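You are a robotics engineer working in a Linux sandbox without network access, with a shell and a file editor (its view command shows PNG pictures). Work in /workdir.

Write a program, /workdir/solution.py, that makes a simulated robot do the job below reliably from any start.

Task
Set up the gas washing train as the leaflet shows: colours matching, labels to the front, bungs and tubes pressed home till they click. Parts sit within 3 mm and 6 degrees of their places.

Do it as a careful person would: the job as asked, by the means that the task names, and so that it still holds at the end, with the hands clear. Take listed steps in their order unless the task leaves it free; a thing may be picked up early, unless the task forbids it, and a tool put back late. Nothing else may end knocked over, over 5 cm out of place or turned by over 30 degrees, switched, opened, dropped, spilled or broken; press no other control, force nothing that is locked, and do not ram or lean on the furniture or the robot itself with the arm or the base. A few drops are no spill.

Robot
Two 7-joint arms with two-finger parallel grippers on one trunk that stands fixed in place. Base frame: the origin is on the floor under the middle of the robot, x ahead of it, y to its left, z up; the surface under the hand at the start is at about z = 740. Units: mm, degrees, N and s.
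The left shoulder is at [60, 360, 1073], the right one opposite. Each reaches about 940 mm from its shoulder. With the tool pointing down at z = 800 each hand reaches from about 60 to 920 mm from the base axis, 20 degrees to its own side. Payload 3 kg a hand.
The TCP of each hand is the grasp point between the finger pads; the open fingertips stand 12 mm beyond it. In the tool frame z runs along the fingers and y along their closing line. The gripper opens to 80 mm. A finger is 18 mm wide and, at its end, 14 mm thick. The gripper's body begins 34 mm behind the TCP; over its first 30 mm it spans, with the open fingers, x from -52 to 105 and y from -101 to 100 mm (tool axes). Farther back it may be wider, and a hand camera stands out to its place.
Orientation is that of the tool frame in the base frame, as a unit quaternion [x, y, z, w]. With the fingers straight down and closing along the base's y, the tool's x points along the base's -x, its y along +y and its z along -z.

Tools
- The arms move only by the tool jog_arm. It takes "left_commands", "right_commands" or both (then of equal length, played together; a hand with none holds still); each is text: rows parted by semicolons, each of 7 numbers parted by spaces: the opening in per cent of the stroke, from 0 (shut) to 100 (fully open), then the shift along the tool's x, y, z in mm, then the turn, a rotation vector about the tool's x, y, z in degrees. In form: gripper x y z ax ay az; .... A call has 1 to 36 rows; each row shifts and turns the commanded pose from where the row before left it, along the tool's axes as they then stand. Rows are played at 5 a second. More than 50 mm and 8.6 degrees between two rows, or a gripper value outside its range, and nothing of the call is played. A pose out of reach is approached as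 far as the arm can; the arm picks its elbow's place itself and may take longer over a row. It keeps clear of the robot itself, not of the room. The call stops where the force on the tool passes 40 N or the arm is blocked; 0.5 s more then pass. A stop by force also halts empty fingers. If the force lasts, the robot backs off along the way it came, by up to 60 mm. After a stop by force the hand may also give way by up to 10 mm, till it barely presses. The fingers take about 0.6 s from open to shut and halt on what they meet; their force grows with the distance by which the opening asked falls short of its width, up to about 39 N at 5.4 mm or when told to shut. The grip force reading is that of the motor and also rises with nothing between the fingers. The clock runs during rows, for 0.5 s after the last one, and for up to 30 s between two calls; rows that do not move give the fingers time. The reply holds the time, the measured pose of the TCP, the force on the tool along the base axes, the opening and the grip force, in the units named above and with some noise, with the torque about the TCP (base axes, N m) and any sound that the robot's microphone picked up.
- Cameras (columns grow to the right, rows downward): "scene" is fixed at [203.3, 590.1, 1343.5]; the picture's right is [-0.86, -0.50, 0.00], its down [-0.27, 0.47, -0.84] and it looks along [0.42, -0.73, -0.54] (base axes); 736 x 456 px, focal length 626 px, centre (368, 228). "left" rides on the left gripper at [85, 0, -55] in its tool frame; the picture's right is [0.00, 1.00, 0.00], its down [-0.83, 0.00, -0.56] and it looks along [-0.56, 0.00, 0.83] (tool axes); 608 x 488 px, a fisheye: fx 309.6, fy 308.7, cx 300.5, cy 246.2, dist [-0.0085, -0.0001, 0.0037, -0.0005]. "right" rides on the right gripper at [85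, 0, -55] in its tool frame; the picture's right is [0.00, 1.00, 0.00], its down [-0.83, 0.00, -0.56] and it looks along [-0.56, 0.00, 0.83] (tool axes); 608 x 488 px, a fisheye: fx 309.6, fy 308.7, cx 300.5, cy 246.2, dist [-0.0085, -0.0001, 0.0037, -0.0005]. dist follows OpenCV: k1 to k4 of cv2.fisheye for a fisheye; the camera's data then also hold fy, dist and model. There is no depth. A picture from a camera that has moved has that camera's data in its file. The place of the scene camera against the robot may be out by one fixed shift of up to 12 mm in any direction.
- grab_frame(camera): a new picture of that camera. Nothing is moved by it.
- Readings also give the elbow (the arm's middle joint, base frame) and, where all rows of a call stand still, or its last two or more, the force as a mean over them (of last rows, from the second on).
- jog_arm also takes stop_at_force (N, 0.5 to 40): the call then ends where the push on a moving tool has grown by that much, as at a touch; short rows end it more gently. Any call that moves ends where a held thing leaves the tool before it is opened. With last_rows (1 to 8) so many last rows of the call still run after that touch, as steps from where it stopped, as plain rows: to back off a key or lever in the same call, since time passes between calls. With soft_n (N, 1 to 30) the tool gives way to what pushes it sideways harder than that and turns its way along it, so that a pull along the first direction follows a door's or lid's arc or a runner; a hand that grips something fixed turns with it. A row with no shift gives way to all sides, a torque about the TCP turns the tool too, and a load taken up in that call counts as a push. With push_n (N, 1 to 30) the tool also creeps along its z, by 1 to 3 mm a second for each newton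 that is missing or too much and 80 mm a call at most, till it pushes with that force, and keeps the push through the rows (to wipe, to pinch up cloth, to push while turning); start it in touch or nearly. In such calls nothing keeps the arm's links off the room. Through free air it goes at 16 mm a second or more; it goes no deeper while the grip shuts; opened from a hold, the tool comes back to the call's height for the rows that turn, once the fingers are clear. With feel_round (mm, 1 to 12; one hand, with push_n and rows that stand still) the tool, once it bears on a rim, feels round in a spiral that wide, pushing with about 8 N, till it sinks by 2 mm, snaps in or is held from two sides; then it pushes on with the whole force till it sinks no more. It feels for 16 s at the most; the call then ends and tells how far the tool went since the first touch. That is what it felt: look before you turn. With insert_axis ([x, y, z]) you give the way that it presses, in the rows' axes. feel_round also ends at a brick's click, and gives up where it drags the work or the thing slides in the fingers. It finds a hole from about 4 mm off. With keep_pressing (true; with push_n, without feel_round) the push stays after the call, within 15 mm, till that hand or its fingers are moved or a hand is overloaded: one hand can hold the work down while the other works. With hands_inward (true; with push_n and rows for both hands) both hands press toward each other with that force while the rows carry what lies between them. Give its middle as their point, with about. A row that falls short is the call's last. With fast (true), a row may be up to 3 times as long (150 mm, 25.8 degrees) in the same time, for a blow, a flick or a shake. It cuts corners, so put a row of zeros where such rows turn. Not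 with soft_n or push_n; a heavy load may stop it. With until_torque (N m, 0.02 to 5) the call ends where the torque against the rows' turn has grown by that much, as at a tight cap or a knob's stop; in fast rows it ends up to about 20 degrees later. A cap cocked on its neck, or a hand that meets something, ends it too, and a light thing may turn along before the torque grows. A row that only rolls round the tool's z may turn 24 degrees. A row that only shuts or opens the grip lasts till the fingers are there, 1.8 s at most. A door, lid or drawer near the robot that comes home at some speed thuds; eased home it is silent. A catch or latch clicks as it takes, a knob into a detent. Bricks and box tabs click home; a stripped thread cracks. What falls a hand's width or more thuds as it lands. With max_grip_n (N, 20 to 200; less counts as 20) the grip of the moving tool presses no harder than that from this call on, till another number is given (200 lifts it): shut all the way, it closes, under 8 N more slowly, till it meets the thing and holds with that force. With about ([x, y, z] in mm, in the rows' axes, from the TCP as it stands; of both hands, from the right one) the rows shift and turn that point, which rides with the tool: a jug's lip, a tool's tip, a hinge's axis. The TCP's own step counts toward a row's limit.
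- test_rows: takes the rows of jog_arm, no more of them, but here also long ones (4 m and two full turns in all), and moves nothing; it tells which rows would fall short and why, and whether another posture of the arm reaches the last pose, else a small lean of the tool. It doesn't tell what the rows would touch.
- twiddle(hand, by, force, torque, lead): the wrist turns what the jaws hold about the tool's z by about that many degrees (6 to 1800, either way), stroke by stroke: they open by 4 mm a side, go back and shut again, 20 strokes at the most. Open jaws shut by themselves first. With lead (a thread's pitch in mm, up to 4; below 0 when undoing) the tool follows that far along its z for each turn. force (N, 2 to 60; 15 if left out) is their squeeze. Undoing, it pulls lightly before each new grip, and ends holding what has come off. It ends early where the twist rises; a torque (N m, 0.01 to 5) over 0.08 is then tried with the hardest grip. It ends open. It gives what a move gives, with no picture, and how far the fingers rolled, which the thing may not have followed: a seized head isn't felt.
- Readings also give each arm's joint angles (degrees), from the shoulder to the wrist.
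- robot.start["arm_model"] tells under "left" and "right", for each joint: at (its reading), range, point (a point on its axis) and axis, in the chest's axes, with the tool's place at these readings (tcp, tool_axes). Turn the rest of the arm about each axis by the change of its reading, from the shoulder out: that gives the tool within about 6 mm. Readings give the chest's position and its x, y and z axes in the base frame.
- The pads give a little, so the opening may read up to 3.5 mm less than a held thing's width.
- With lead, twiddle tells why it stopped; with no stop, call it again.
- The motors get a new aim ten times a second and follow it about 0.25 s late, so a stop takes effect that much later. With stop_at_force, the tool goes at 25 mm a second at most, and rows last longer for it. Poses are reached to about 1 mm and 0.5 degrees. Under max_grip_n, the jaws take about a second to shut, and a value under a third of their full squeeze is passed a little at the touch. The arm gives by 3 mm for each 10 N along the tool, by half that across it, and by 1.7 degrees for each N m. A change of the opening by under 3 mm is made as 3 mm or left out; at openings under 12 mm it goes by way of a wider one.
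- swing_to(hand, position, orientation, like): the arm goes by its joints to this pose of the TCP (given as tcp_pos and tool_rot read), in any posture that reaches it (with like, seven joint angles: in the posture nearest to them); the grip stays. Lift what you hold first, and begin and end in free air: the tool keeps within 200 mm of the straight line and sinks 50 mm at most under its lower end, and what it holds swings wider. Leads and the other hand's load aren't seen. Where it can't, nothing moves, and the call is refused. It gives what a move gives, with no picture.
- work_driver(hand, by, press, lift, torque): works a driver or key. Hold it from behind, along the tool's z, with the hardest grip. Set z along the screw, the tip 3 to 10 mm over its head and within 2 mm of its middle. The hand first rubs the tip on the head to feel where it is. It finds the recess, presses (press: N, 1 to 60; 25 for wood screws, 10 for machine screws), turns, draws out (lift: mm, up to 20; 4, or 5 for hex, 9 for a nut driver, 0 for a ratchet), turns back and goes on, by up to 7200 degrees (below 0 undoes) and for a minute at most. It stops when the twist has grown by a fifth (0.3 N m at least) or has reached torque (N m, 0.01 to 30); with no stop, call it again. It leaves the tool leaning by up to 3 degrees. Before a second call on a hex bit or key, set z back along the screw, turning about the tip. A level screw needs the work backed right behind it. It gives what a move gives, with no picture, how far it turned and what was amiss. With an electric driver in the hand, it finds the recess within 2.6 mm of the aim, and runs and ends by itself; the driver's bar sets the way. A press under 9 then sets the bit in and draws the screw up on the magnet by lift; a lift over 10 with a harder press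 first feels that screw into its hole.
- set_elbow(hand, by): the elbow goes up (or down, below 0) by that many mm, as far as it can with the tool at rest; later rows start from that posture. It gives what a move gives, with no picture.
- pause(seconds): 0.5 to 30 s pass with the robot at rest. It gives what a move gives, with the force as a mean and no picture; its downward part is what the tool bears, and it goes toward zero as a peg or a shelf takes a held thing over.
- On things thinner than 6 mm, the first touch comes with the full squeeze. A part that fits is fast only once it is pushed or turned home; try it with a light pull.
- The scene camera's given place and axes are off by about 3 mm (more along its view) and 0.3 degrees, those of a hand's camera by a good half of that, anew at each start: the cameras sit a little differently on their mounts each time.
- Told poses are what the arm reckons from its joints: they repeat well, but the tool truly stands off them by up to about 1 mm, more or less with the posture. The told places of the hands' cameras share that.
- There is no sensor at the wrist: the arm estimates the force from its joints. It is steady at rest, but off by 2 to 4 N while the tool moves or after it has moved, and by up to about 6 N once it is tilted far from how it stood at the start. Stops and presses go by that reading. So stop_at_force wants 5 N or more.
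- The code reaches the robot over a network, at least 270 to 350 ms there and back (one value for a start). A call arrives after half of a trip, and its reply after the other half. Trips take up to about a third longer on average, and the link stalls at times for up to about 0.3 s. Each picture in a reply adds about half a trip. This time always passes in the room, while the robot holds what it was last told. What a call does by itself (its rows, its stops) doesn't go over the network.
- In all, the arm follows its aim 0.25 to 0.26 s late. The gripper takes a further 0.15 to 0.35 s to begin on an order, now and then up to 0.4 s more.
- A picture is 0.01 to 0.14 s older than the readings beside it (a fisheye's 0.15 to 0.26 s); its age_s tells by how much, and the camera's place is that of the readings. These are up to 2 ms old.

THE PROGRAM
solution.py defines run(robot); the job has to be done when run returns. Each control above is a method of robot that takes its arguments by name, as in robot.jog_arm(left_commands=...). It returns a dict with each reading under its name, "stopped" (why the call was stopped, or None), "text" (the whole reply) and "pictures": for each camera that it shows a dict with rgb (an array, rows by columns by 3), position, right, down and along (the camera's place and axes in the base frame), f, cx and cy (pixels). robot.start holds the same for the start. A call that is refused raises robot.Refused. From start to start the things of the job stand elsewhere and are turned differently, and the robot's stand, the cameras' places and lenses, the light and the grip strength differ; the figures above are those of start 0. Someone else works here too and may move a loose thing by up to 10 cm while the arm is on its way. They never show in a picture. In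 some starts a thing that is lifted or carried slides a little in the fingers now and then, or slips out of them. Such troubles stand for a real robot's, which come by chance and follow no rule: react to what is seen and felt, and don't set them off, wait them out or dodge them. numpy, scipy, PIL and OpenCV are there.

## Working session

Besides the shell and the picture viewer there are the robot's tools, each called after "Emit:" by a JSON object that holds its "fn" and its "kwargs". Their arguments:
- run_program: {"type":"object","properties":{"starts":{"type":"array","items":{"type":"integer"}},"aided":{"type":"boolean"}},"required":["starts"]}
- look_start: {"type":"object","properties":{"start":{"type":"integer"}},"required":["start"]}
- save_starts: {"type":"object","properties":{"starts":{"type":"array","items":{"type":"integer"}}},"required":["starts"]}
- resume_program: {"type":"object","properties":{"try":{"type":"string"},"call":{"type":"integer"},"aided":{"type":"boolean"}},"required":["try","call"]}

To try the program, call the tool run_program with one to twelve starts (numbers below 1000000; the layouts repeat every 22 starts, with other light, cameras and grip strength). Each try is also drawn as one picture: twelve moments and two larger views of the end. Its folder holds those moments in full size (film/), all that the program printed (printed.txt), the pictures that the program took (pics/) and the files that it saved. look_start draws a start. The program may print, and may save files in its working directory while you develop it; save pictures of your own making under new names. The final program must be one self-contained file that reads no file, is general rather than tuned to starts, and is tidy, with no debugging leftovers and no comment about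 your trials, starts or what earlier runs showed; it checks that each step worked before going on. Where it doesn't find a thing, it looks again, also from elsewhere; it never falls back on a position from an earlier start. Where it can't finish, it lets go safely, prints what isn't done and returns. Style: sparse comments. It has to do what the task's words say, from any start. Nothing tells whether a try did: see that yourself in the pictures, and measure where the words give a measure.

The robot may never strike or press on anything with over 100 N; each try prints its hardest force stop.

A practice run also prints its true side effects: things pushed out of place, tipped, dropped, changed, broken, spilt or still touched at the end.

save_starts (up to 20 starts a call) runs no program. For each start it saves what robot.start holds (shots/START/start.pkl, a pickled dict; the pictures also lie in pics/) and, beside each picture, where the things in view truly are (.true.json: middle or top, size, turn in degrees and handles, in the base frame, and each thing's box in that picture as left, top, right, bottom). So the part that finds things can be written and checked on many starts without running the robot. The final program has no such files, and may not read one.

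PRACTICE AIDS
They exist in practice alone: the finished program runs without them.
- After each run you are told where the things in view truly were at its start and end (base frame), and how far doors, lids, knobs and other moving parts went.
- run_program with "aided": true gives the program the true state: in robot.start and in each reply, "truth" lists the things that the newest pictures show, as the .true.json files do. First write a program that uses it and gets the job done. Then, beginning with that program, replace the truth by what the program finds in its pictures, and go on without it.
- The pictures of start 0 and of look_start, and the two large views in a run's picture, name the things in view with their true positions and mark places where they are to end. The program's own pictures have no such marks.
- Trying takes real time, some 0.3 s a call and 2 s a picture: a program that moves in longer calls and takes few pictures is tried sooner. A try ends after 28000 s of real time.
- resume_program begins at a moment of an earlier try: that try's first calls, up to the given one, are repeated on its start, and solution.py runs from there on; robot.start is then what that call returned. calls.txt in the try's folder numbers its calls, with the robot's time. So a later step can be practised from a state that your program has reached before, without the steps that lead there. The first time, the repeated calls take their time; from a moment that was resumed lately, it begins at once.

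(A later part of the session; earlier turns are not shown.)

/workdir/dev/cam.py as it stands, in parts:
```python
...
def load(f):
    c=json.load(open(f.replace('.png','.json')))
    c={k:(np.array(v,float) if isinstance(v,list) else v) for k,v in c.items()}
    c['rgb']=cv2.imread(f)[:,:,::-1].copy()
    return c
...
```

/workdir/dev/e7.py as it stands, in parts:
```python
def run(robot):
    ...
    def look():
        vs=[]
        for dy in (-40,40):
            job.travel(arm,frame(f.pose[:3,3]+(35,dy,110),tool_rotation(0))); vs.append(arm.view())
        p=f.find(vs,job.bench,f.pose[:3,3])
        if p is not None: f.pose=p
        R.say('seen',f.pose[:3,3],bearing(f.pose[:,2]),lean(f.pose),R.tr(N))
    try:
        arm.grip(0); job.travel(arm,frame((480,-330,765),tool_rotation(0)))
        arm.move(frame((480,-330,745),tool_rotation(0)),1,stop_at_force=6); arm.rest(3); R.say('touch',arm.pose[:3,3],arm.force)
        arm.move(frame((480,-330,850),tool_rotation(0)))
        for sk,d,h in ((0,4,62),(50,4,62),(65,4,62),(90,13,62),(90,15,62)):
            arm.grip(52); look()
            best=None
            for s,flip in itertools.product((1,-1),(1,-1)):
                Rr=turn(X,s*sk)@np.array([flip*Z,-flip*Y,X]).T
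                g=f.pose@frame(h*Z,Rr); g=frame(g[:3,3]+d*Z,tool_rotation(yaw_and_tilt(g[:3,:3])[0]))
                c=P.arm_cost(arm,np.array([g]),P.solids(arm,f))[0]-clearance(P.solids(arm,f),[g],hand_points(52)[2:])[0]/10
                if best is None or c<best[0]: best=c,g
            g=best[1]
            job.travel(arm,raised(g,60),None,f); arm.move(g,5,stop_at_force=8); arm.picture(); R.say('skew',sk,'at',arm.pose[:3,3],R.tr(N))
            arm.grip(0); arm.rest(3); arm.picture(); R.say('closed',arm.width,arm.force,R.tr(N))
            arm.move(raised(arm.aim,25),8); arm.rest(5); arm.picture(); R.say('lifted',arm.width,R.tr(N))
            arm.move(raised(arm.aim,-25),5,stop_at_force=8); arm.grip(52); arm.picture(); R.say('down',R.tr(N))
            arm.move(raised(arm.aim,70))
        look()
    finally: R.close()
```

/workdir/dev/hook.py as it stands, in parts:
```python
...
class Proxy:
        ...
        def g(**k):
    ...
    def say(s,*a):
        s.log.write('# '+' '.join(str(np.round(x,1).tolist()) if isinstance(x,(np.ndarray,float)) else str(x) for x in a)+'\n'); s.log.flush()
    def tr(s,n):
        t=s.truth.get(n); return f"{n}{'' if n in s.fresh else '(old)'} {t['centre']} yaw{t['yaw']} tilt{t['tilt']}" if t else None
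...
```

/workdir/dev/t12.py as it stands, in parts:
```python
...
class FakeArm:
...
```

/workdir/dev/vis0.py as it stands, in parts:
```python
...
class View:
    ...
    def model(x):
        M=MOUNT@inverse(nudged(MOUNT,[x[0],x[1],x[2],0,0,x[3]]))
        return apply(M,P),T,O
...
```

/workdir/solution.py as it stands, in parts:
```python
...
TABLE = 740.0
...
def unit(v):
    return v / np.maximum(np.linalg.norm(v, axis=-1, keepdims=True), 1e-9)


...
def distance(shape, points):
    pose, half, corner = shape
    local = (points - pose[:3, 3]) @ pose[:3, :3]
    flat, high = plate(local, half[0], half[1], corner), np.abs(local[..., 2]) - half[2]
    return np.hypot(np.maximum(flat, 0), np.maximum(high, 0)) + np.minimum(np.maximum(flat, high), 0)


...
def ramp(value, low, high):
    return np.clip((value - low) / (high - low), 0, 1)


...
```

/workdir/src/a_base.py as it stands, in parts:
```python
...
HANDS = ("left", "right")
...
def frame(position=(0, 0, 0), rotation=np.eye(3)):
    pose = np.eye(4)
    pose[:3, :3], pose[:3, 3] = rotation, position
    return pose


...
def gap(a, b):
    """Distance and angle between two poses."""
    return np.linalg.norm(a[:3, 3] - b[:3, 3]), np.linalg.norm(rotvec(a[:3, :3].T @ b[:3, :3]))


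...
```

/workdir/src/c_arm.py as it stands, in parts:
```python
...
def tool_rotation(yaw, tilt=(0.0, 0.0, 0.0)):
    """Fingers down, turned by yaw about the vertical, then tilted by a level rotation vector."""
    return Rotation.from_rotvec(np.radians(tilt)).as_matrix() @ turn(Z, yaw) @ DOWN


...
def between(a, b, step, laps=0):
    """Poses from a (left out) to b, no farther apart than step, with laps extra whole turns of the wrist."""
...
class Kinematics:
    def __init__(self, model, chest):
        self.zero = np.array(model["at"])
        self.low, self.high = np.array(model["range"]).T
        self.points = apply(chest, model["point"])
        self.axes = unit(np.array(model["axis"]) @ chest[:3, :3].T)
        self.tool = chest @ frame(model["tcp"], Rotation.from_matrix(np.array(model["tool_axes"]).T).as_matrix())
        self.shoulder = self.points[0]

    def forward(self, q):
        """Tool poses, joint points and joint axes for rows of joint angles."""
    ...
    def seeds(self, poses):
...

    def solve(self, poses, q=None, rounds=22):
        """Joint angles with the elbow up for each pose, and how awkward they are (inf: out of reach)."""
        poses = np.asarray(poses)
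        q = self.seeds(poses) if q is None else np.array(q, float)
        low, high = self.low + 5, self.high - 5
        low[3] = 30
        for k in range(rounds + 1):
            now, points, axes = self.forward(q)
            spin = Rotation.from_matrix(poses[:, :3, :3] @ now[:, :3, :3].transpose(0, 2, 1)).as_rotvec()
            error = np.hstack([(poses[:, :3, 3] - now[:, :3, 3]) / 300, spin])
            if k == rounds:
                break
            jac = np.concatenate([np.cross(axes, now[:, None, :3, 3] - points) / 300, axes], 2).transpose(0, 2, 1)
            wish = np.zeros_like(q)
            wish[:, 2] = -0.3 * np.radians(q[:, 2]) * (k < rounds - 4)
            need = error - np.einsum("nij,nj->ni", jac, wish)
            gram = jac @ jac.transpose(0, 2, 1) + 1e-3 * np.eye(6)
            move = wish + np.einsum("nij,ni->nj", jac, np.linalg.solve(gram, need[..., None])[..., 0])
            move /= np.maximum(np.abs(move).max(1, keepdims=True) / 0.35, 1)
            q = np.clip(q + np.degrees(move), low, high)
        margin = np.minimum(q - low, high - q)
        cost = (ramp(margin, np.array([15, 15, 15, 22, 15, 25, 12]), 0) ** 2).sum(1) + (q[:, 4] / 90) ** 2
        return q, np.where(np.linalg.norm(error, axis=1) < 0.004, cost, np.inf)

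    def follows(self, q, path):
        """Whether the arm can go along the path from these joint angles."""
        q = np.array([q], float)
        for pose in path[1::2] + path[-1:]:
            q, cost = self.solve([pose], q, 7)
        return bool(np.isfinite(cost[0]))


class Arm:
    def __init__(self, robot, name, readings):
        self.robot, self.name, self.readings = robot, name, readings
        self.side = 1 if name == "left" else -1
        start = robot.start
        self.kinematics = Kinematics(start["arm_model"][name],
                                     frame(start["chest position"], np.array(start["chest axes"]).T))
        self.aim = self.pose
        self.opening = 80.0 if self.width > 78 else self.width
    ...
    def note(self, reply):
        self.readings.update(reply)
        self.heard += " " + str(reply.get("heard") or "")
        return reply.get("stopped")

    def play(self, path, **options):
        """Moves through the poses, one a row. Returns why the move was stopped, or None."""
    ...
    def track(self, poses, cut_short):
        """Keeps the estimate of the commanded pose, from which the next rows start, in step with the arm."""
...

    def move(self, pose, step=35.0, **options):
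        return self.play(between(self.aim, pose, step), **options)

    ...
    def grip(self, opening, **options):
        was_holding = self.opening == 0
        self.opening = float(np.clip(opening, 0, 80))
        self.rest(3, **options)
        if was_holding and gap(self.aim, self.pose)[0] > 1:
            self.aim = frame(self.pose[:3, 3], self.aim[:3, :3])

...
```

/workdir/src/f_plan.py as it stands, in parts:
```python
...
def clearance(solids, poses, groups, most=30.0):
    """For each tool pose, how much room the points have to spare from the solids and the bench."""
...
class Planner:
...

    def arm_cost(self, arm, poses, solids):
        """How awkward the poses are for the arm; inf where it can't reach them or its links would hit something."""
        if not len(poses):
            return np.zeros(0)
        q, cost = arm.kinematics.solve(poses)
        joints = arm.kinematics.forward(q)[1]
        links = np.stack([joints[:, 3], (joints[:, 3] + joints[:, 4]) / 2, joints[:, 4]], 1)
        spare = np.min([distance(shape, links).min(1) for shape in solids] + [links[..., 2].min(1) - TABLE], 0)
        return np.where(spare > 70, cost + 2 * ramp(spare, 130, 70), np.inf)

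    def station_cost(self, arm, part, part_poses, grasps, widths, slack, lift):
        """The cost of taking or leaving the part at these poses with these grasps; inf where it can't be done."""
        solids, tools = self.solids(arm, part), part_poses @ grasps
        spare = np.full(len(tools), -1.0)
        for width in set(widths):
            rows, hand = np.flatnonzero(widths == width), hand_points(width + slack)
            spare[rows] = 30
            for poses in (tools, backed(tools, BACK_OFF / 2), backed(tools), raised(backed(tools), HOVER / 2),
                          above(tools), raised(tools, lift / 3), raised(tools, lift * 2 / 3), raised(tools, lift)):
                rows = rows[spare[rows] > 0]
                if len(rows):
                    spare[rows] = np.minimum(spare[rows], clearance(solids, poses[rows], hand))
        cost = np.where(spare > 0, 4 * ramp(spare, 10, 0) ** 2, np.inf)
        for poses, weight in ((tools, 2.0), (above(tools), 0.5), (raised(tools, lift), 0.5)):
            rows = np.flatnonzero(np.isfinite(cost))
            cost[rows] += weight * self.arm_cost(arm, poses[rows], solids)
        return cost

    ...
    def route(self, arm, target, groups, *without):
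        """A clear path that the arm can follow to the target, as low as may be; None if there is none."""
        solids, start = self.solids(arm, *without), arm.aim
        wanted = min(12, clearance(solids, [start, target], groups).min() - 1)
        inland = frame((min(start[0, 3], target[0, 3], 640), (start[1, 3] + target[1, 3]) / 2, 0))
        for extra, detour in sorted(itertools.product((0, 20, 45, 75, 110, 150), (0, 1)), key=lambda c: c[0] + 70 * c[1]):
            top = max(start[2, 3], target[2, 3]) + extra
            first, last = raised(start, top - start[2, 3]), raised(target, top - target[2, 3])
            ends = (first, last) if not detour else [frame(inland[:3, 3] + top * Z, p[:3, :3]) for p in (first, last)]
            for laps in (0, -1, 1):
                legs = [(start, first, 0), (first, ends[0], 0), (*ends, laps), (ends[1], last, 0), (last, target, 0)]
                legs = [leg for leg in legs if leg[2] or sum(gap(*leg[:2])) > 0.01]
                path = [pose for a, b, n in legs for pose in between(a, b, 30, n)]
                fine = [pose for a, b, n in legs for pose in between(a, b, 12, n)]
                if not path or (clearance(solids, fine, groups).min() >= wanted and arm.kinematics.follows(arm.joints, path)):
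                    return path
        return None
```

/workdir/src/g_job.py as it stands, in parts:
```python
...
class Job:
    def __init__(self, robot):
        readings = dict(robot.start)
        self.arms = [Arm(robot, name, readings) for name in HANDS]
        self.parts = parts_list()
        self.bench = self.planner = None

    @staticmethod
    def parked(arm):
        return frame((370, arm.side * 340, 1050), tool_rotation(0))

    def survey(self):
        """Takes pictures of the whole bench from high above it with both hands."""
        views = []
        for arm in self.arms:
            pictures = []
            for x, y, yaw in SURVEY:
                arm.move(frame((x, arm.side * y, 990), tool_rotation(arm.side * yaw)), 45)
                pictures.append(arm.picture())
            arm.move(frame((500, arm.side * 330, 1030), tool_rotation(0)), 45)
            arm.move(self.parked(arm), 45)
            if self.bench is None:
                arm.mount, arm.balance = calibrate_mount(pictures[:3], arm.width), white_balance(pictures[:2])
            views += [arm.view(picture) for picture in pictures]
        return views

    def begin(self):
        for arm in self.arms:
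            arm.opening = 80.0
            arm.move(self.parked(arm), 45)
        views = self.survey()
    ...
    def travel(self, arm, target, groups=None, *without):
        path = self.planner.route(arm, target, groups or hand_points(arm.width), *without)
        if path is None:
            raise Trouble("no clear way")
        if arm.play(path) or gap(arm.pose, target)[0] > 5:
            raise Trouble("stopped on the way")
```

```bash
cd /workdir && cat dev/t13.py dev/t14.py dev/t9.py; ls runs dev dev/cache | head -120; cat runs/012_start21/log.txt | tail -40
```

```text
import sys,time,pickle; sys.path.insert(0,'dev')
from t12 import *
def topmap(P,l,s=0.62):
    xs=np.arange(1080,380,-1/s); ys=np.arange(430,-480,-1/s); im=np.full((len(xs),len(ys),3),255,np.uint8)
    for z in range(742,1000,8):
        g=floor_grid(xs,ys,z)
        for sh in P.fixed: im[distance(sh,g)<0]=max(40,220-(z-740)*0.8)
        for p in P.parts:
            for sh in p.solids_at(p.pose): im[distance(sh,g)<1.5]={'red':(0,0,255),'blue':(255,80,0),'yellow':(0,200,255),'white':(0,160,0)}[p.colour]
    for p in P.parts[:3]:
        a=apply(p.pose,(0,-32,0)); cv2.circle(im,(int((430-a[1])*s),int((1080-a[0])*s)),4,(0,0,0),-1)
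    for x in range(400,1100,100): cv2.putText(im,str(x),(0,int((1080-x)*s)),0,0.4,(0,0,0))
    for y in range(-400,500,200): cv2.putText(im,str(y),(int((430-y)*s),len(xs)-3),0,0.4,(0,0,0))
    return im
if __name__=='__main__':
    L=list(map(int,sys.argv[1:]))
    mont([topmap(world(l),l) for l in L],'view/m.png',cols=3,labels=L)
import sys,time,pickle; sys.path.insert(0,'dev')
from t12 import *
def stemg(hs,pitches,rolls,depths):
    for h,roll,pitch,flip,d in itertools.product(hs,rolls,pitches,(1,-1),depths):
        R=turn(Z,roll)@turn(Y,pitch)@np.array([flip*Z,-flip*Y,X]).T
        yield frame(h*Z-d*R[:,2],R),(h,roll,pitch,flip,d)
def bulbg(skews,pitches,rolls,depths):
    for sk,roll,pitch,flip,d in itertools.product(skews,rolls,pitches,(1,-1),depths):
        R=turn(X,sk)@turn(Z,roll)@turn(Y,pitch)@np.array([flip*Z,-flip*Y,X]).T
        yield frame(62*Z-d*R[:,2],R),(sk,roll,pitch,flip,d)
if __name__=='__main__':
  for l in map(int,sys.argv[1:]):
    P=world(l); f=P.parts[8]; line=f'{l:2d}'
    P.fixed=P.fixed[:8]
    for p in P.parts[:6]: p.pose=None
    fam={'stem':(stemg((20,30),(-25,-12,0,12),(-10,0,10),(3,6)),6),
         'anystem':(stemg((-65,-45,-25,-12,20,30),range(-60,61,10),(-20,-10,0,10,20),(3,6,8)),6),
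         'bulb0':(bulbg((0,),range(-60,61,10),(-20,-10,0,10,20),(3,7)),31),
         'bulb30':(bulbg((-30,30),range(-60,61,10),(-20,-10,0,10,20),(3,7)),31),
         'bulb50':(bulbg((-50,50),range(-60,61,10),(-20,-10,0,10,20),(3,7)),31),
         'cage':(bulbg((90,),range(-60,61,10),(-20,-10,0,10,20),(17,)),31)}
    for n,(g,w) in fam.items():
        g,par=zip(*g); g=np.array(g)
        ok=clearance(f.solids_at(raised(np.eye(4),2000)),raised(g,2000),hand_points(0)[2:])>-3
        g=g[ok]; par=[p for p,o in zip(par,ok) if o]
        c=np.min([P.station_cost(a,f,f.pose,g,np.full(len(g),w),8,30) for a in P.arms],0)
        line+=f' | {n} {np.isfinite(c).sum()}'+(f' {par[c.argmin()]}' if np.isfinite(c.min()) and n!='stem' and 'stem 0' in line else '')
    print(line,flush=True)
import sys,time,pickle; sys.path.insert(0,'dev')
from sv import *
NAMES={'red bottle':'generator bottle','blue bottle':'wash bottle','yellow bottle':'trap bottle'}
def true_pose(n,T):
    t=T[NAMES.get(n,n)]; c=np.array(t['centre'],float)
    if 'bottle' in n: return upright(*(c-42*Z),t['yaw'])
    if 'bung' in n: return upright(*(c+13*Z),t['yaw'])
    if 'link' in n: return upright(*(c+51*Z),t['yaw'])
    if 'drying' in n: return upright(*(c-22*Z),t['yaw'])
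if __name__=='__main__':
  E={}
  for l in map(int,sys.argv[1:]):
    vs,T=views(l); t0=time.time(); b=Bench(vs); line=f'{l:2d}'; parts=parts_list()
    for p in parts:
        p.pose=pose=p.find(vs,b)
        if pose is None: line+=f' | {p.name} NONE {getattr(p,"dbg","")}'; continue
        if 'funnel' in p.name:
            t=T[p.name]; pass
        else:
            tp=true_pose(p.name,T); e=np.r_[(pose-tp)[:2,3],wrap(bearing(pose[:,0])-bearing(tp[:,0]))]
            E.setdefault(type(p).__name__,[]).append(e)
            if 'link' in p.name: line+=f' L{p.dbg:.2f}'
            if np.abs(e[:2]).max()>2.5 or abs(e[2])>5: line+=f" | {p.name} {e.round(1)}"
    b.note_clutter(vs,parts)
    line+=' clutter '+' '.join(f'{c[1][2]:.0f}' for c in b.clutter)
    pickle.dump((b.__dict__,[p.pose for p in parts]),open(f'dev/cache/w{l}.pkl','wb'))
    print(line,f't{time.time()-t0:.0f}',flush=True)
  for k,e in E.items(): print(k,'med',np.median(e,0).round(2),'mad',(1.48*np.median(np.abs(e-np.median(e,0)),0)).round(2))
dev:
cache
cam.py
e1.py
e2.py
e3.py
e4.py
e5.py
e6.py
e7.py
hook.py
lib0.py
mont.py
ov.py
pad1.npy
pad2.npy
padmean.py
sv.py
t1.py
t10.py
t11.py
t12.py
t13.py
t14.py
t2.py
t3.py
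t4.py
t5.py
t6.py
t7.py
t8.py
t9.py
vis0.py

dev/cache:
m0left.npy
m0right.npy
m10left.npy
m10right.npy
m11left.npy
m11right.npy
m12left.npy
m12right.npy
m13left.npy
m13right.npy
m14left.npy
m14right.npy
m15left.npy
m15right.npy
m16left.npy
m16right.npy
m17left.npy
m17right.npy
m18left.npy
m18right.npy
m19left.npy
m19right.npy
m1left.npy
m1right.npy
m20left.npy
m20right.npy
m21left.npy
m21right.npy
m2left.npy
m2right.npy
m3left.npy
m3right.npy
m4left.npy
m4right.npy
m5left.npy
m5right.npy
m6left.npy
m6right.npy
m7left.npy
m7right.npy
m8left.npy
m8right.npy
m9left.npy
m9right.npy
w0.pkl
w1.pkl
w10.pkl
w11.pkl
w12.pkl
w13.pkl
w14.pkl
w15.pkl
w16.pkl
w17.pkl
w18.pkl
w19.pkl
w2.pkl
w20.pkl
w21.pkl
w3.pkl
w4.pkl
w5.pkl
w6.pkl
w7.pkl
w8.pkl
w9.pkl

runs:
002_start1
004_start12
005_start12
006_start13
007_start12
008_start12
009_start17
010_start22
010_start23
010_start24
010_start25
010_start26
010_start27
010_start28
010_start29
010_start30
010_start31
31 t52.8 jog_arm right {} p[600.8, -329.3, 990.6] w80.0 F[0.4, -0.3, -0.4] el[166.9, -364.9, 1381.0] q[-23, 5, 26, 126, -3, 50, -120]  
32 pic right
33 t57.5 jog_arm right {} p[499.6, -329.4, 1030.8] w80.0 F[0.9, -1.6, -0.8] el[52.1, -308.0, 1394.9] q[-28, -18, 31, 142, 11, 54, -4]  
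34 t59.2 jog_arm right {} p[369.8, -339.5, 1050.8] w80.0 F[0.4, -1.6, 0.8] el[-95.1, -267.0, 1344.8] q[-21, -47, 23, 160, 18, 66, -12]  
35 t72.1 jog_arm right {} p[369.5, -340.0, 1050.6] w0.0 F[-0.2, -0.8, 0.9] el[-95.1, -267.0, 1344.8] q[-21, -47, 23, 160, 18, 66, -12]  
36 t75.8 jog_arm right {} p[478.9, -330.3, 766.3] w0.0 F[1.0, 0.1, 0.5] el[251.2, -403.9, 1334.0] q[-20, 23, 17, 148, -33, 12, 29]  
37 t80.0 jog_arm right {'stop_at_force': 6} p[478.8, -330.5, 752.4] w0.0 F[2.4, -0.8, 1.0] el[263.1, -402.1, 1325.0] q[-17, 25, 14, 147, -36, 10, 30] stopped in row 16 (right hand): the force on the tool changed by as much as was asked; the commanded pose now lies on the row's line, as far along as the tool got 
38 t81.5 jog_arm right {} p[478.8, -330.5, 752.4] w0.0 F[2.4, -0.6, 1.0] el[263.1, -402.1, 1325.0] q[-17, 25, 14, 147, -36, 10, 30]  
# touch [478.8, -330.5, 752.4] [2.4, -0.6, 1.0]
39 t82.9 jog_arm right {} p[480.1, -329.6, 849.8] w0.0 F[-0.4, -2.5, -0.2] el[172.1, -375.9, 1379.9] q[-33, 6, 35, 152, -10, 23, 11]  
40 t85.0 jog_arm right {} p[480.4, -329.4, 849.8] w52.6 F[-0.4, -2.3, -0.1] el[171.9, -376.0, 1378.9] q[-33, 6, 35, 152, -10, 23, 11]  
41 t88.5 jog_arm right {} p[811.4, -355.2, 859.0] w52.6 F[1.6, -0.3, 0.4] el[357.8, -407.9, 1198.1] q[-15, 54, 23, 71, -22, 59, 10]  
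42 pic right
43 t91.5 jog_arm right {} p[811.3, -276.0, 858.9] w52.6 F[-0.2, 0.7, -0.4] el[363.9, -378.0, 1192.2] q[-10, 55, 25, 70, -23, 60, 17]  
44 pic right
# seen [776.8, -315.6, 748.2] -168.8 87.1 thistle funnel [777.0, -315.0, 749.0] yaw-61.0 tilt85
45 t95.6 jog_arm right {} p[716.6, -327.1, 815.3] w52.6 F[1.5, -0.5, 0.2] el[323.9, -423.9, 1254.1] q[-22, 43, 27, 101, -27, 43, 8]  
46 t98.9 jog_arm right {'stop_at_force': 8} p[716.5, -327.3, 755.2] w52.6 F[1.7, 0.2, 0.2] el[344.9, -422.8, 1220.1] q[-19, 50, 23, 98, -29, 38, 9]  
47 pic right
# skew 0 at [716.5, -327.3, 755.2] thistle funnel [777.0, -315.0, 749.0] yaw-61.0 tilt85
48 t101.3 jog_arm right {} p[716.4, -327.2, 754.7] w28.6 F[1.4, 0.0, -0.1] el[344.9, -422.8, 1220.1] q[-19, 50, 23, 98, -29, 38, 9]  
49 t102.8 jog_arm right {} p[716.4, -327.2, 754.7] w28.6 F[1.5, 0.0, -0.1] el[344.9, -422.8, 1220.1] q[-19, 50, 23, 98, -29, 38, 9]  
50 pic right
# closed 28.6 [1.5, 0.0, -0.1] thistle funnel [777.0, -315.0, 749.0] yaw-62.0 tilt85
51 t105.0 jog_arm right {} p[716.5, -327.3, 779.8] w28.6 F[0.4, -0.7, -1.0] el[336.0, -423.0, 1235.1] q[-20, 47, 24, 100, -28, 40, 9]  
52 t106.8 jog_arm right {} p[716.6, -327.4, 779.7] w28.6 F[0.4, -0.7, -1.0] el[336.9, -423.0, 1235.2] q[-20, 47, 24, 100, -28, 40, 9]  
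53 pic right
# lifted 28.6 thistle funnel [777.0, -315.0, 774.0] yaw-62.0 tilt85
54 t109.2 jog_arm right {'stop_at_force': 8} p[716.1, -326.9, 755.0] w28.6 F[-0.1, -2.3, 0.5] el[344.9, -422.1, 1219.9] q[-19, 50, 23, 98, -29, 38, 9]  
55 t111.1 jog_arm right {} p[716.0, -327.1, 755.0] w52.6 F[-0.1, -2.3, 0.6] el[344.9, -422.1, 1219.9] q[-19, 50, 23, 98, -29, 38, 9]  
56 pic right
# down thistle funnel [776.0, -314.0, 749.0] yaw-61.0 tilt85
57 t113.0 jog_arm right {} p[716.5, -327.0, 824.7] w52.6 F[0.8, -1.2, -0.5] el[320.0, -420.1, 1261.0] q[-21, 41, 26, 101, -25, 43, 7]  
58 t114.4 jog_arm right {} p[716.5, -327.1, 824.8] w52.6 F[0.7, -1.2, 0.2] el[320.0, -420.1, 1261.0] q[-21, 42, 26, 101, -25, 43, 7]  
59 t116.6 jog_arm right {} p[811.7, -355.4, 858.4] w52.6 F[-0.5, -1.1, -0.4] el[358.0, -409.0, 1198.0] q[-16, 54, 24, 72, -22, 59, 11]  
60 pic right
61 t119.0 jog_arm right {} p[811.8, -275.4, 858.2] w52.6 F[-0.2, -0.2, 0.7] el[363.0, -375.1, 1193.0] q[-9, 55, 23, 70, -22, 60, 16]  
62 pic right
# seen [776.5, -315.2, 748.6] -169.0 87.1 thistle funnel [776.0, -314.0, 749.0] yaw-61.0 tilt85
63 t122.7 jog_arm right {} p[734.4, -314.3, 857.8] w52.6 F[1.1, -0.9, -0.6] el[320.1, -432.0, 1256.9] q[-25, 43, 34, 96, -30, 50, -28] stopped in row 8 (right hand): the arm was blocked (forearm on something outside); the commanded pose is now the measured one 
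```

View /workdir/start0/pics/000_scene.png

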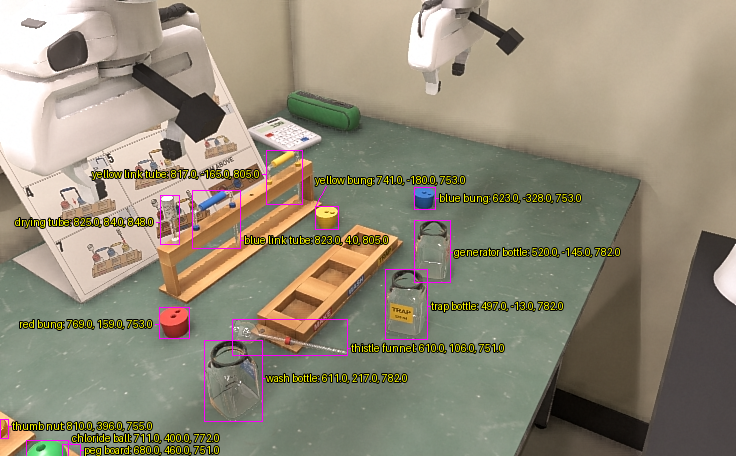

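```bash
cd /workdir && export OMP_NUM_THREADS=1 OPENBLAS_NUM_THREADS=1
python3 dev/t13.py 0 1 4 5 8 9 11 12 16 17 20 2 && python3 -c "
import cv2; print(cv2.imread('/workdir/view/m.png').shape)"
```

```text
(1736, 1695, 3)
```

View /workdir/view/m.png

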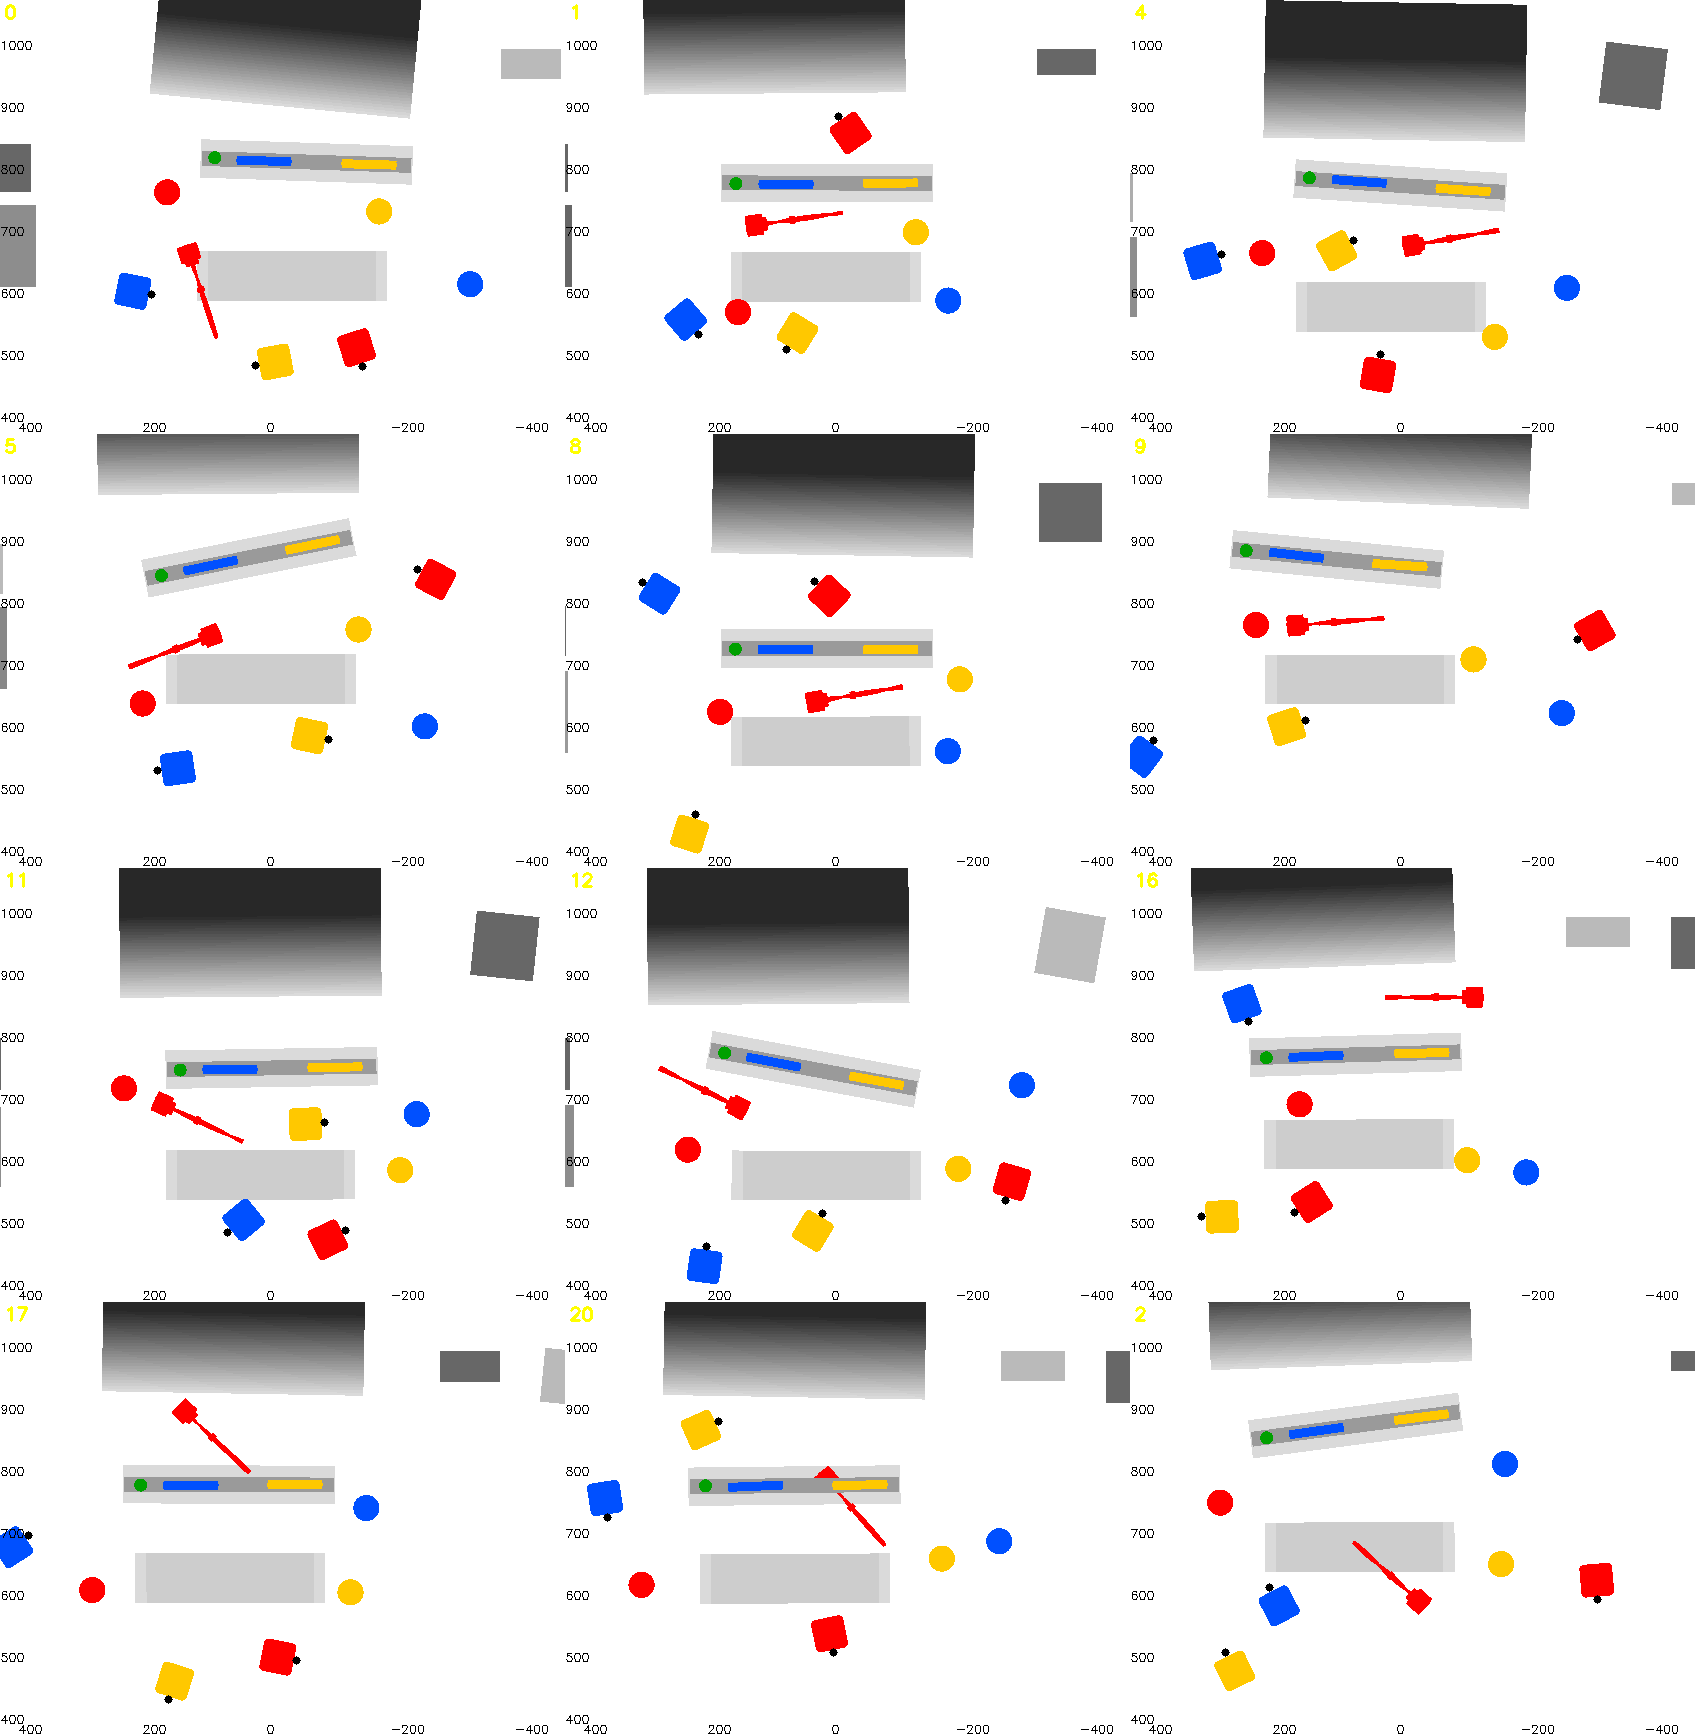

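```bash
cd /workdir && export OMP_NUM_THREADS=1 OPENBLAS_NUM_THREADS=1 && cat > dev/t15.py <<'E'
import sys,time,pickle; sys.path.insert(0,'dev')
from t12 import *
st,rec=pickle.load(open('runs/012_start21/rec.pkl','rb'))
def drift(K,q,path,w=np.ones(7),L=300):
    q=np.array([q],float)
    for pose in path:
        for k in range(3):
            now,points,axes=K.forward(q)
            spin=Rotation.from_matrix(pose[None,:3,:3]@now[:,:3,:3].transpose(0,2,1)).as_rotvec()
            e=np.hstack([(pose[None,:3,3]-now[:,:3,3])/L,spin])
            J=np.concatenate([np.cross(axes,now[:,None,:3,3]-points)/L,axes],2).transpose(0,2,1)[0]*w
            q=q+np.degrees(w*(J.T@np.linalg.solve(J@J.T+1e-4*np.eye(6),e[0])))
    return q[0]
for h in HANDS:
    K=FakeArm(st,h).kinematics; prev=st
    P=lambda r: frame(r[h+'_tcp_pos'],Rotation.from_quat(r[h+'_tool_rot']).as_matrix())
    print(K.low,K.high)
    for r in rec:
        if h+'_tcp_pos' not in r: continue
        if sum(gap(P(prev),P(r)))>30:
            q=drift(K,prev[h+'_joint angles'],between(P(prev),P(r),10))
            print(h[0],np.round(r[h+'_tcp_pos']),'was',prev[h+'_joint angles'][2],'true',r[h+'_joint angles'][2],'model',q[2].round(1),'elbow err',(K.forward(q[None])[1][0,3]-r[h+'_elbow']).round())
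        prev=r
E
python3 dev/t15.py
```

```text
[-164.  -99. -164.    6. -164.  -33. -209.] [164.  99. 164. 174. 164. 179. 119.]
l [ 370.  340. 1050.] was 6.0 true -0.4 model -0.5 elbow err [1. 0. 1.]
l [480. 330. 990.] was -0.3 true -0.1 model -0.2 elbow err [ 0.  1. -0.]
l [479.  90. 990.] was -0.1 true 16.9 model 16.8 elbow err [ 0. -0. -0.]
l [660.  69. 990.] was 16.9 true 13.0 model 13.1 elbow err [ 0.  1. -0.]
l [660. 330. 990.] was 13.0 true 5.7 model 6.2 elbow err [-0.  1.  0.]
l [790. 290. 990.] was 5.7 true 16.1 model 16.2 elbow err [-0.  1. -1.]
l [780. 110. 990.] was 16.1 true 24.7 model 25.0 elbow err [ 0.  0. -1.]
l [600. 329. 990.] was 24.7 true 25.9 model 26.1 elbow err [1. 0. 0.]
l [ 500.  330. 1029.] was 25.9 true 30.6 model 29.9 elbow err [-1.  2. -0.]
l [ 371.  340. 1049.] was 30.6 true 22.7 model 22.6 elbow err [1. 1. 1.]
[-164.  -99. -164.    6. -164.  -33. -209.] [164.  99. 164. 174. 164. 179. 119.]
r [ 370. -340. 1050.] was 5.1 true 0.1 model 0.1 elbow err [-0.  0. -0.]
r [ 479. -331.  991.] was 0.1 true 0.5 model 0.3 elbow err [ 0.  0. -0.]
r [481. -91. 990.] was 0.5 true 17.4 model 17.2 elbow err [0. 0. 0.]
r [660. -68. 990.] was 17.4 true 13.5 model 13.7 elbow err [ 0.  0. -0.]
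r [ 660. -329.  990.] was 13.5 true 6.3 model 6.7 elbow err [-0. -0.  0.]
r [ 790. -290.  989.] was 6.3 true 16.5 model 16.7 elbow err [-0. -0.  1.]
r [ 780. -111.  989.] was 16.5 true 25.1 model 25.4 elbow err [1. 0. 0.]
r [ 601. -329.  991.] was 25.1 true 26.4 model 26.5 elbow err [ 1. -1.  1.]
r [ 500. -329. 1031.] was 26.4 true 30.9 model 30.2 elbow err [-0. -1.  1.]
r [ 370. -340. 1051.] was 30.9 true 23.1 model 22.6 elbow err [-1. -2.  1.]
r [ 479. -330.  766.] was 23.0 true 17.4 model 18.4 elbow err [-0. -3.  0.]
r [ 480. -330.  850.] was 14.2 true 35.4 model 35.8 elbow err [-0. -0. -0.]
r [ 811. -355.  859.] was 35.3 true 23.2 model 23.9 elbow err [ 0. -1. -0.]
r [ 811. -276.  859.] was 23.2 true 24.6 model 23.5 elbow err [-1.  2.  1.]
r [ 717. -327.  815.] was 24.6 true 26.9 model 26.7 elbow err [0. 0. 0.]
r [ 716. -327.  755.] was 26.9 true 23.3 model 23.8 elbow err [-0. -2. -1.]
r [ 716. -327.  825.] was 23.0 true 26.1 model 26.5 elbow err [ 0. -2. -1.]
r [ 812. -355.  858.] was 26.1 true 23.5 model 23.1 elbow err [-0.  1.  1.]
r [ 812. -275.  858.] was 23.5 true 23.2 model 23.8 elbow err [ 0. -1.  0.]
r [ 734. -314.  858.] was 23.2 true 34.0 model 33.2 elbow err [0. 3. 1.]
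```

```bash
cd /workdir && python3 - <<'E'
import re
p='src/c_arm.py'; s=open(p).read()
a=s.index('    def solve(self'); b=s.index('class Arm:')
new='''    def step(self, poses, q, wish):
        """Joint angles nearer to the poses by the least change from the wished one, and how far off q was."""
        now, points, axes = self.forward(q)
        spin = Rotation.from_matrix(poses[:, :3, :3] @ now[:, :3, :3].transpose(0, 2, 1)).as_rotvec()
        error = np.hstack([(poses[:, :3, 3] - now[:, :3, 3]) / 300, spin])
        jac = np.concatenate([np.cross(axes, now[:, None, :3, 3] - points) / 300, axes], 2).transpose(0, 2, 1)
        need = error - np.einsum("nij,nj->ni", jac, wish)
        gram = jac @ jac.transpose(0, 2, 1) + 1e-3 * np.eye(6)
        move = wish + np.einsum("nij,ni->nj", jac, np.linalg.solve(gram, need[..., None])[..., 0])
        move /= np.maximum(np.abs(move).max(1, keepdims=True) / 0.35, 1)
        return np.clip(q + np.degrees(move), self.low, self.high), np.linalg.norm(error, axis=1)

    def solve(self, poses, q=None, rounds=22):
        """Joint angles with the elbow up for each pose, and how awkward they are (inf: out of reach)."""
        poses = np.asarray(poses)
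        q = self.seeds(poses) if q is None else np.array(q, float)
        for k in range(rounds):
            q, error = self.step(poses, q, np.radians(q) * (0, 0, -0.3, 0, 0, 0, 0) * (k < rounds - 4))
        margin = np.minimum(q - self.low, self.high - q)
        cost = (ramp(margin, np.array([15, 15, 15, 22, 15, 25, 12]), 0) ** 2).sum(1) + (q[:, 4] / 90) ** 2
        return q, np.where(error < 0.004, cost, np.inf)

    def follow(self, q, path):
        """The joint angles along a path if the elbow is kept up; None if the arm can't follow it."""
        rows = [np.array(q, float)]
        for pose in path[1::2] + path[-1:]:
            q, cost = self.solve([pose], rows[-1:], 8)
            if not np.isfinite(cost[0]):
                return None
            rows.append(q[0])
        return np.array(rows)

    def sway(self, q, path):
        """How far the elbow will have drifted sideways at each pose of a path."""
        rows = [np.array([q], float)]
        for pose in path:
            rows.append(self.step(pose[None], rows[-1], np.zeros((1, 7)))[0])
        points = self.forward(np.vstack(rows))[1] - self.shoulder
        return np.abs((points[:, 3] * unit(np.cross(Z, points[:, 4]))).sum(1))


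'''
s=s[:a]+new+s[b:]
s=s.replace('''        self.low, self.high = np.array(model["range"]).T
''','''        self.low, self.high = (np.array(model["range"]) + (5, -5)).T
        self.low[3] = 30
''')
s=s.replace('''    def move(self, pose''','''    def sweep(self, path):
        """Plays a path through free air, raising the elbow again wherever it has drifted sideways."""
        while path:
            sway = self.kinematics.sway(self.joints, path)
            count = max(np.argmax(np.r_[sway[1:] > 55, True]), min(4, len(path)))
            stopped = self.play(path[:count])
            if stopped:
                return stopped
            if sway[count] > 30:
                self.note(self.robot.set_elbow(hand=self.name, by=100))
                self.track([self.aim], True)
            path = path[count:]
        return None

    def move(self, pose''')
open(p,'w').write(s)
p='src/f_plan.py'; s=open(p).read()
a=s.index('    def arm_cost('); b=s.index('    def station_cost')
s=s[:a]+'''    @staticmethod
    def link_room(arm, q, solids):
        """The room to spare round the elbow, the forearm and the wrist."""
        joints = arm.kinematics.forward(q)[1]
        links = np.stack([joints[:, 3], (joints[:, 3] + joints[:, 4]) / 2, joints[:, 4]], 1)
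        return (np.min([distance(shape, links) for shape in solids] + [links[..., 2] - TABLE], 0) - (150, 130, 95)).min(1)

    def arm_cost(self, arm, poses, solids):
        """How awkward the poses are for the arm; inf where it can't reach them or its links would hit something."""
        if not len(poses):
            return np.zeros(0)
        q, cost = arm.kinematics.solve(poses)
        spare = self.link_room(arm, q, solids)
        return np.where(spare > 0, cost + ramp(spare, 30, 0), np.inf)

'''+s[b:]
s=s.replace('''                if not path or (clearance(solids, fine, groups).min() >= wanted and arm.kinematics.follows(arm.joints, path)):
                    return path
''','''                if not path:
                    return path
                if clearance(solids, fine, groups).min() >= wanted:
                    q = arm.kinematics.follow(arm.joints, path)
                    if q is not None and self.link_room(arm, q[1:], solids).min() > -10:
                        return path
''')
open(p,'w').write(s)
p='src/g_job.py'; s=open(p).read()
s=s.replace('''        if arm.play(path) or''','''        if arm.sweep(path) or''')
s=s.replace('''                arm.move(frame((x, arm.side * y, 990), tool_rotation(arm.side * yaw)), 45)''','''                arm.sweep(between(arm.aim, frame((x, arm.side * y, 990), tool_rotation(arm.side * yaw)), 45))''')
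s=s.replace('''            arm.move(frame((500, arm.side * 330, 1030), tool_rotation(0)), 45)
            arm.move(self.parked(arm), 45)''','''            arm.sweep(between(arm.aim, self.parked(arm), 45))''')
open(p,'w').write(s)
p='dev/e7.py'; s=open(p).read()
a=s.index('        arm.grip(0); job.travel'); b=s.index('        for sk,d,h')
s=s[:a]+s[b:]
s=s.replace('((0,4,62),(50,4,62),(65,4,62),(90,13,62),(90,15,62))','((30,2,62),(50,2,62),(65,2,62),(90,13,62),(90,15,62))').replace('frame(g[:3,3]+d*Z,','frame(np.r_[g[:2,3],755+d-(2 if d<5 else 0)],')
s=s.replace("R.say('lifted',arm.width,R.tr(N))","R.say('lifted',arm.width,R.tr(N))")
open(p,'w').write(s)
E
./build dev/hook.py dev/e7.py; tail -22 solution.py | head -12
```

```text
1160 solution.py
        for dy in (-40,40):
            job.travel(arm,frame(f.pose[:3,3]+(35,dy,110),tool_rotation(0))); vs.append(arm.view())
        p=f.find(vs,job.bench,f.pose[:3,3])
        if p is not None: f.pose=p
        R.say('seen',f.pose[:3,3],bearing(f.pose[:,2]),lean(f.pose),R.tr(N))
    try:
        for sk,d,h in ((30,2,62),(50,2,62),(65,2,62),(90,13,62),(90,15,62)):
            arm.grip(52); look()
            best=None
            for s,flip in itertools.product((1,-1),(1,-1)):
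                Rr=turn(X,s*sk)@np.array([flip*Z,-flip*Y,X]).T
                g=f.pose@frame(h*Z,Rr); g=frame(np.r_[g[:2,3],755+d-(2 if d<5 else 0)],tool_rotation(yaw_and_tilt(g[:3,:3])[0]))
```

Emit:
{"fn": "run_program", "kwargs": {"starts": [21], "aided": true}}

```text
start 21: the program ran to its end; ended at 233 s after 138 calls; force stops 0; side effects: none; picture: runs/013_start21/film.png
truly, at the start (base frame, mm): generator bottle middle [561.0, 53.0, 782.0], turned 127.0 degrees; wash bottle middle [723.0, 353.0, 782.0], turned 10.0 degrees; trap bottle middle [577.0, 379.0, 782.0], turned 169.0 degrees; red bung middle [708.0, 280.0, 753.0], turned -79.0 degrees; blue bung middle [787.0, -226.0, 753.0], turned 25.0 degrees; yellow bung middle [620.0, -138.0, 753.0], turned 173.0 degrees; blue link tube middle [794.0, 142.0, 805.0], turned -90.0 degrees; yellow link tube middle [794.0, -27.0, 805.0], turned -90.0 degrees; thistle funnel middle [777.0, -315.0, 749.0], turned -61.0 degrees; drying tube middle [794.0, 222.0, 848.0], turned -90.0 degrees; tubing rack middle [794.0, 77.0, 783.0], turned -90.0 degrees; sodium ball middle [649.0, 500.0, 763.0], turned -90.0 degrees
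truly, at the end (base frame, mm): generator bottle middle [561.0, 53.0, 782.0], turned 127.0 degrees; wash bottle middle [723.0, 353.0, 782.0], turned 10.0 degrees; trap bottle middle [577.0, 379.0, 782.0], turned 169.0 degrees; red bung middle [708.0, 280.0, 753.0], turned -79.0 degrees; blue bung middle [787.0, -226.0, 753.0], turned 25.0 degrees; yellow bung middle [620.0, -138.0, 753.0], turned 173.0 degrees; blue link tube middle [794.0, 142.0, 805.0], turned -90.0 degrees; yellow link tube middle [794.0, -27.0, 805.0], turned -90.0 degrees; thistle funnel middle [798.0, -300.0, 749.0], turned 94.0 degrees; drying tube middle [794.0, 222.0, 848.0], turned -90.0 degrees; calculator middle [1020.0, -330.0, 750.0], turned -102.0 degrees; pencil case middle [1005.0, -459.0, 770.0], turned -6.0 degrees; tubing rack middle [794.0, 77.0, 783.0], turned -90.0 degrees; leaflet middle [994.0, 75.0, 873.0], turned -92.0 degrees; sodium ball middle [649.0, 500.0, 763.0], turned -90.0 degrees
```

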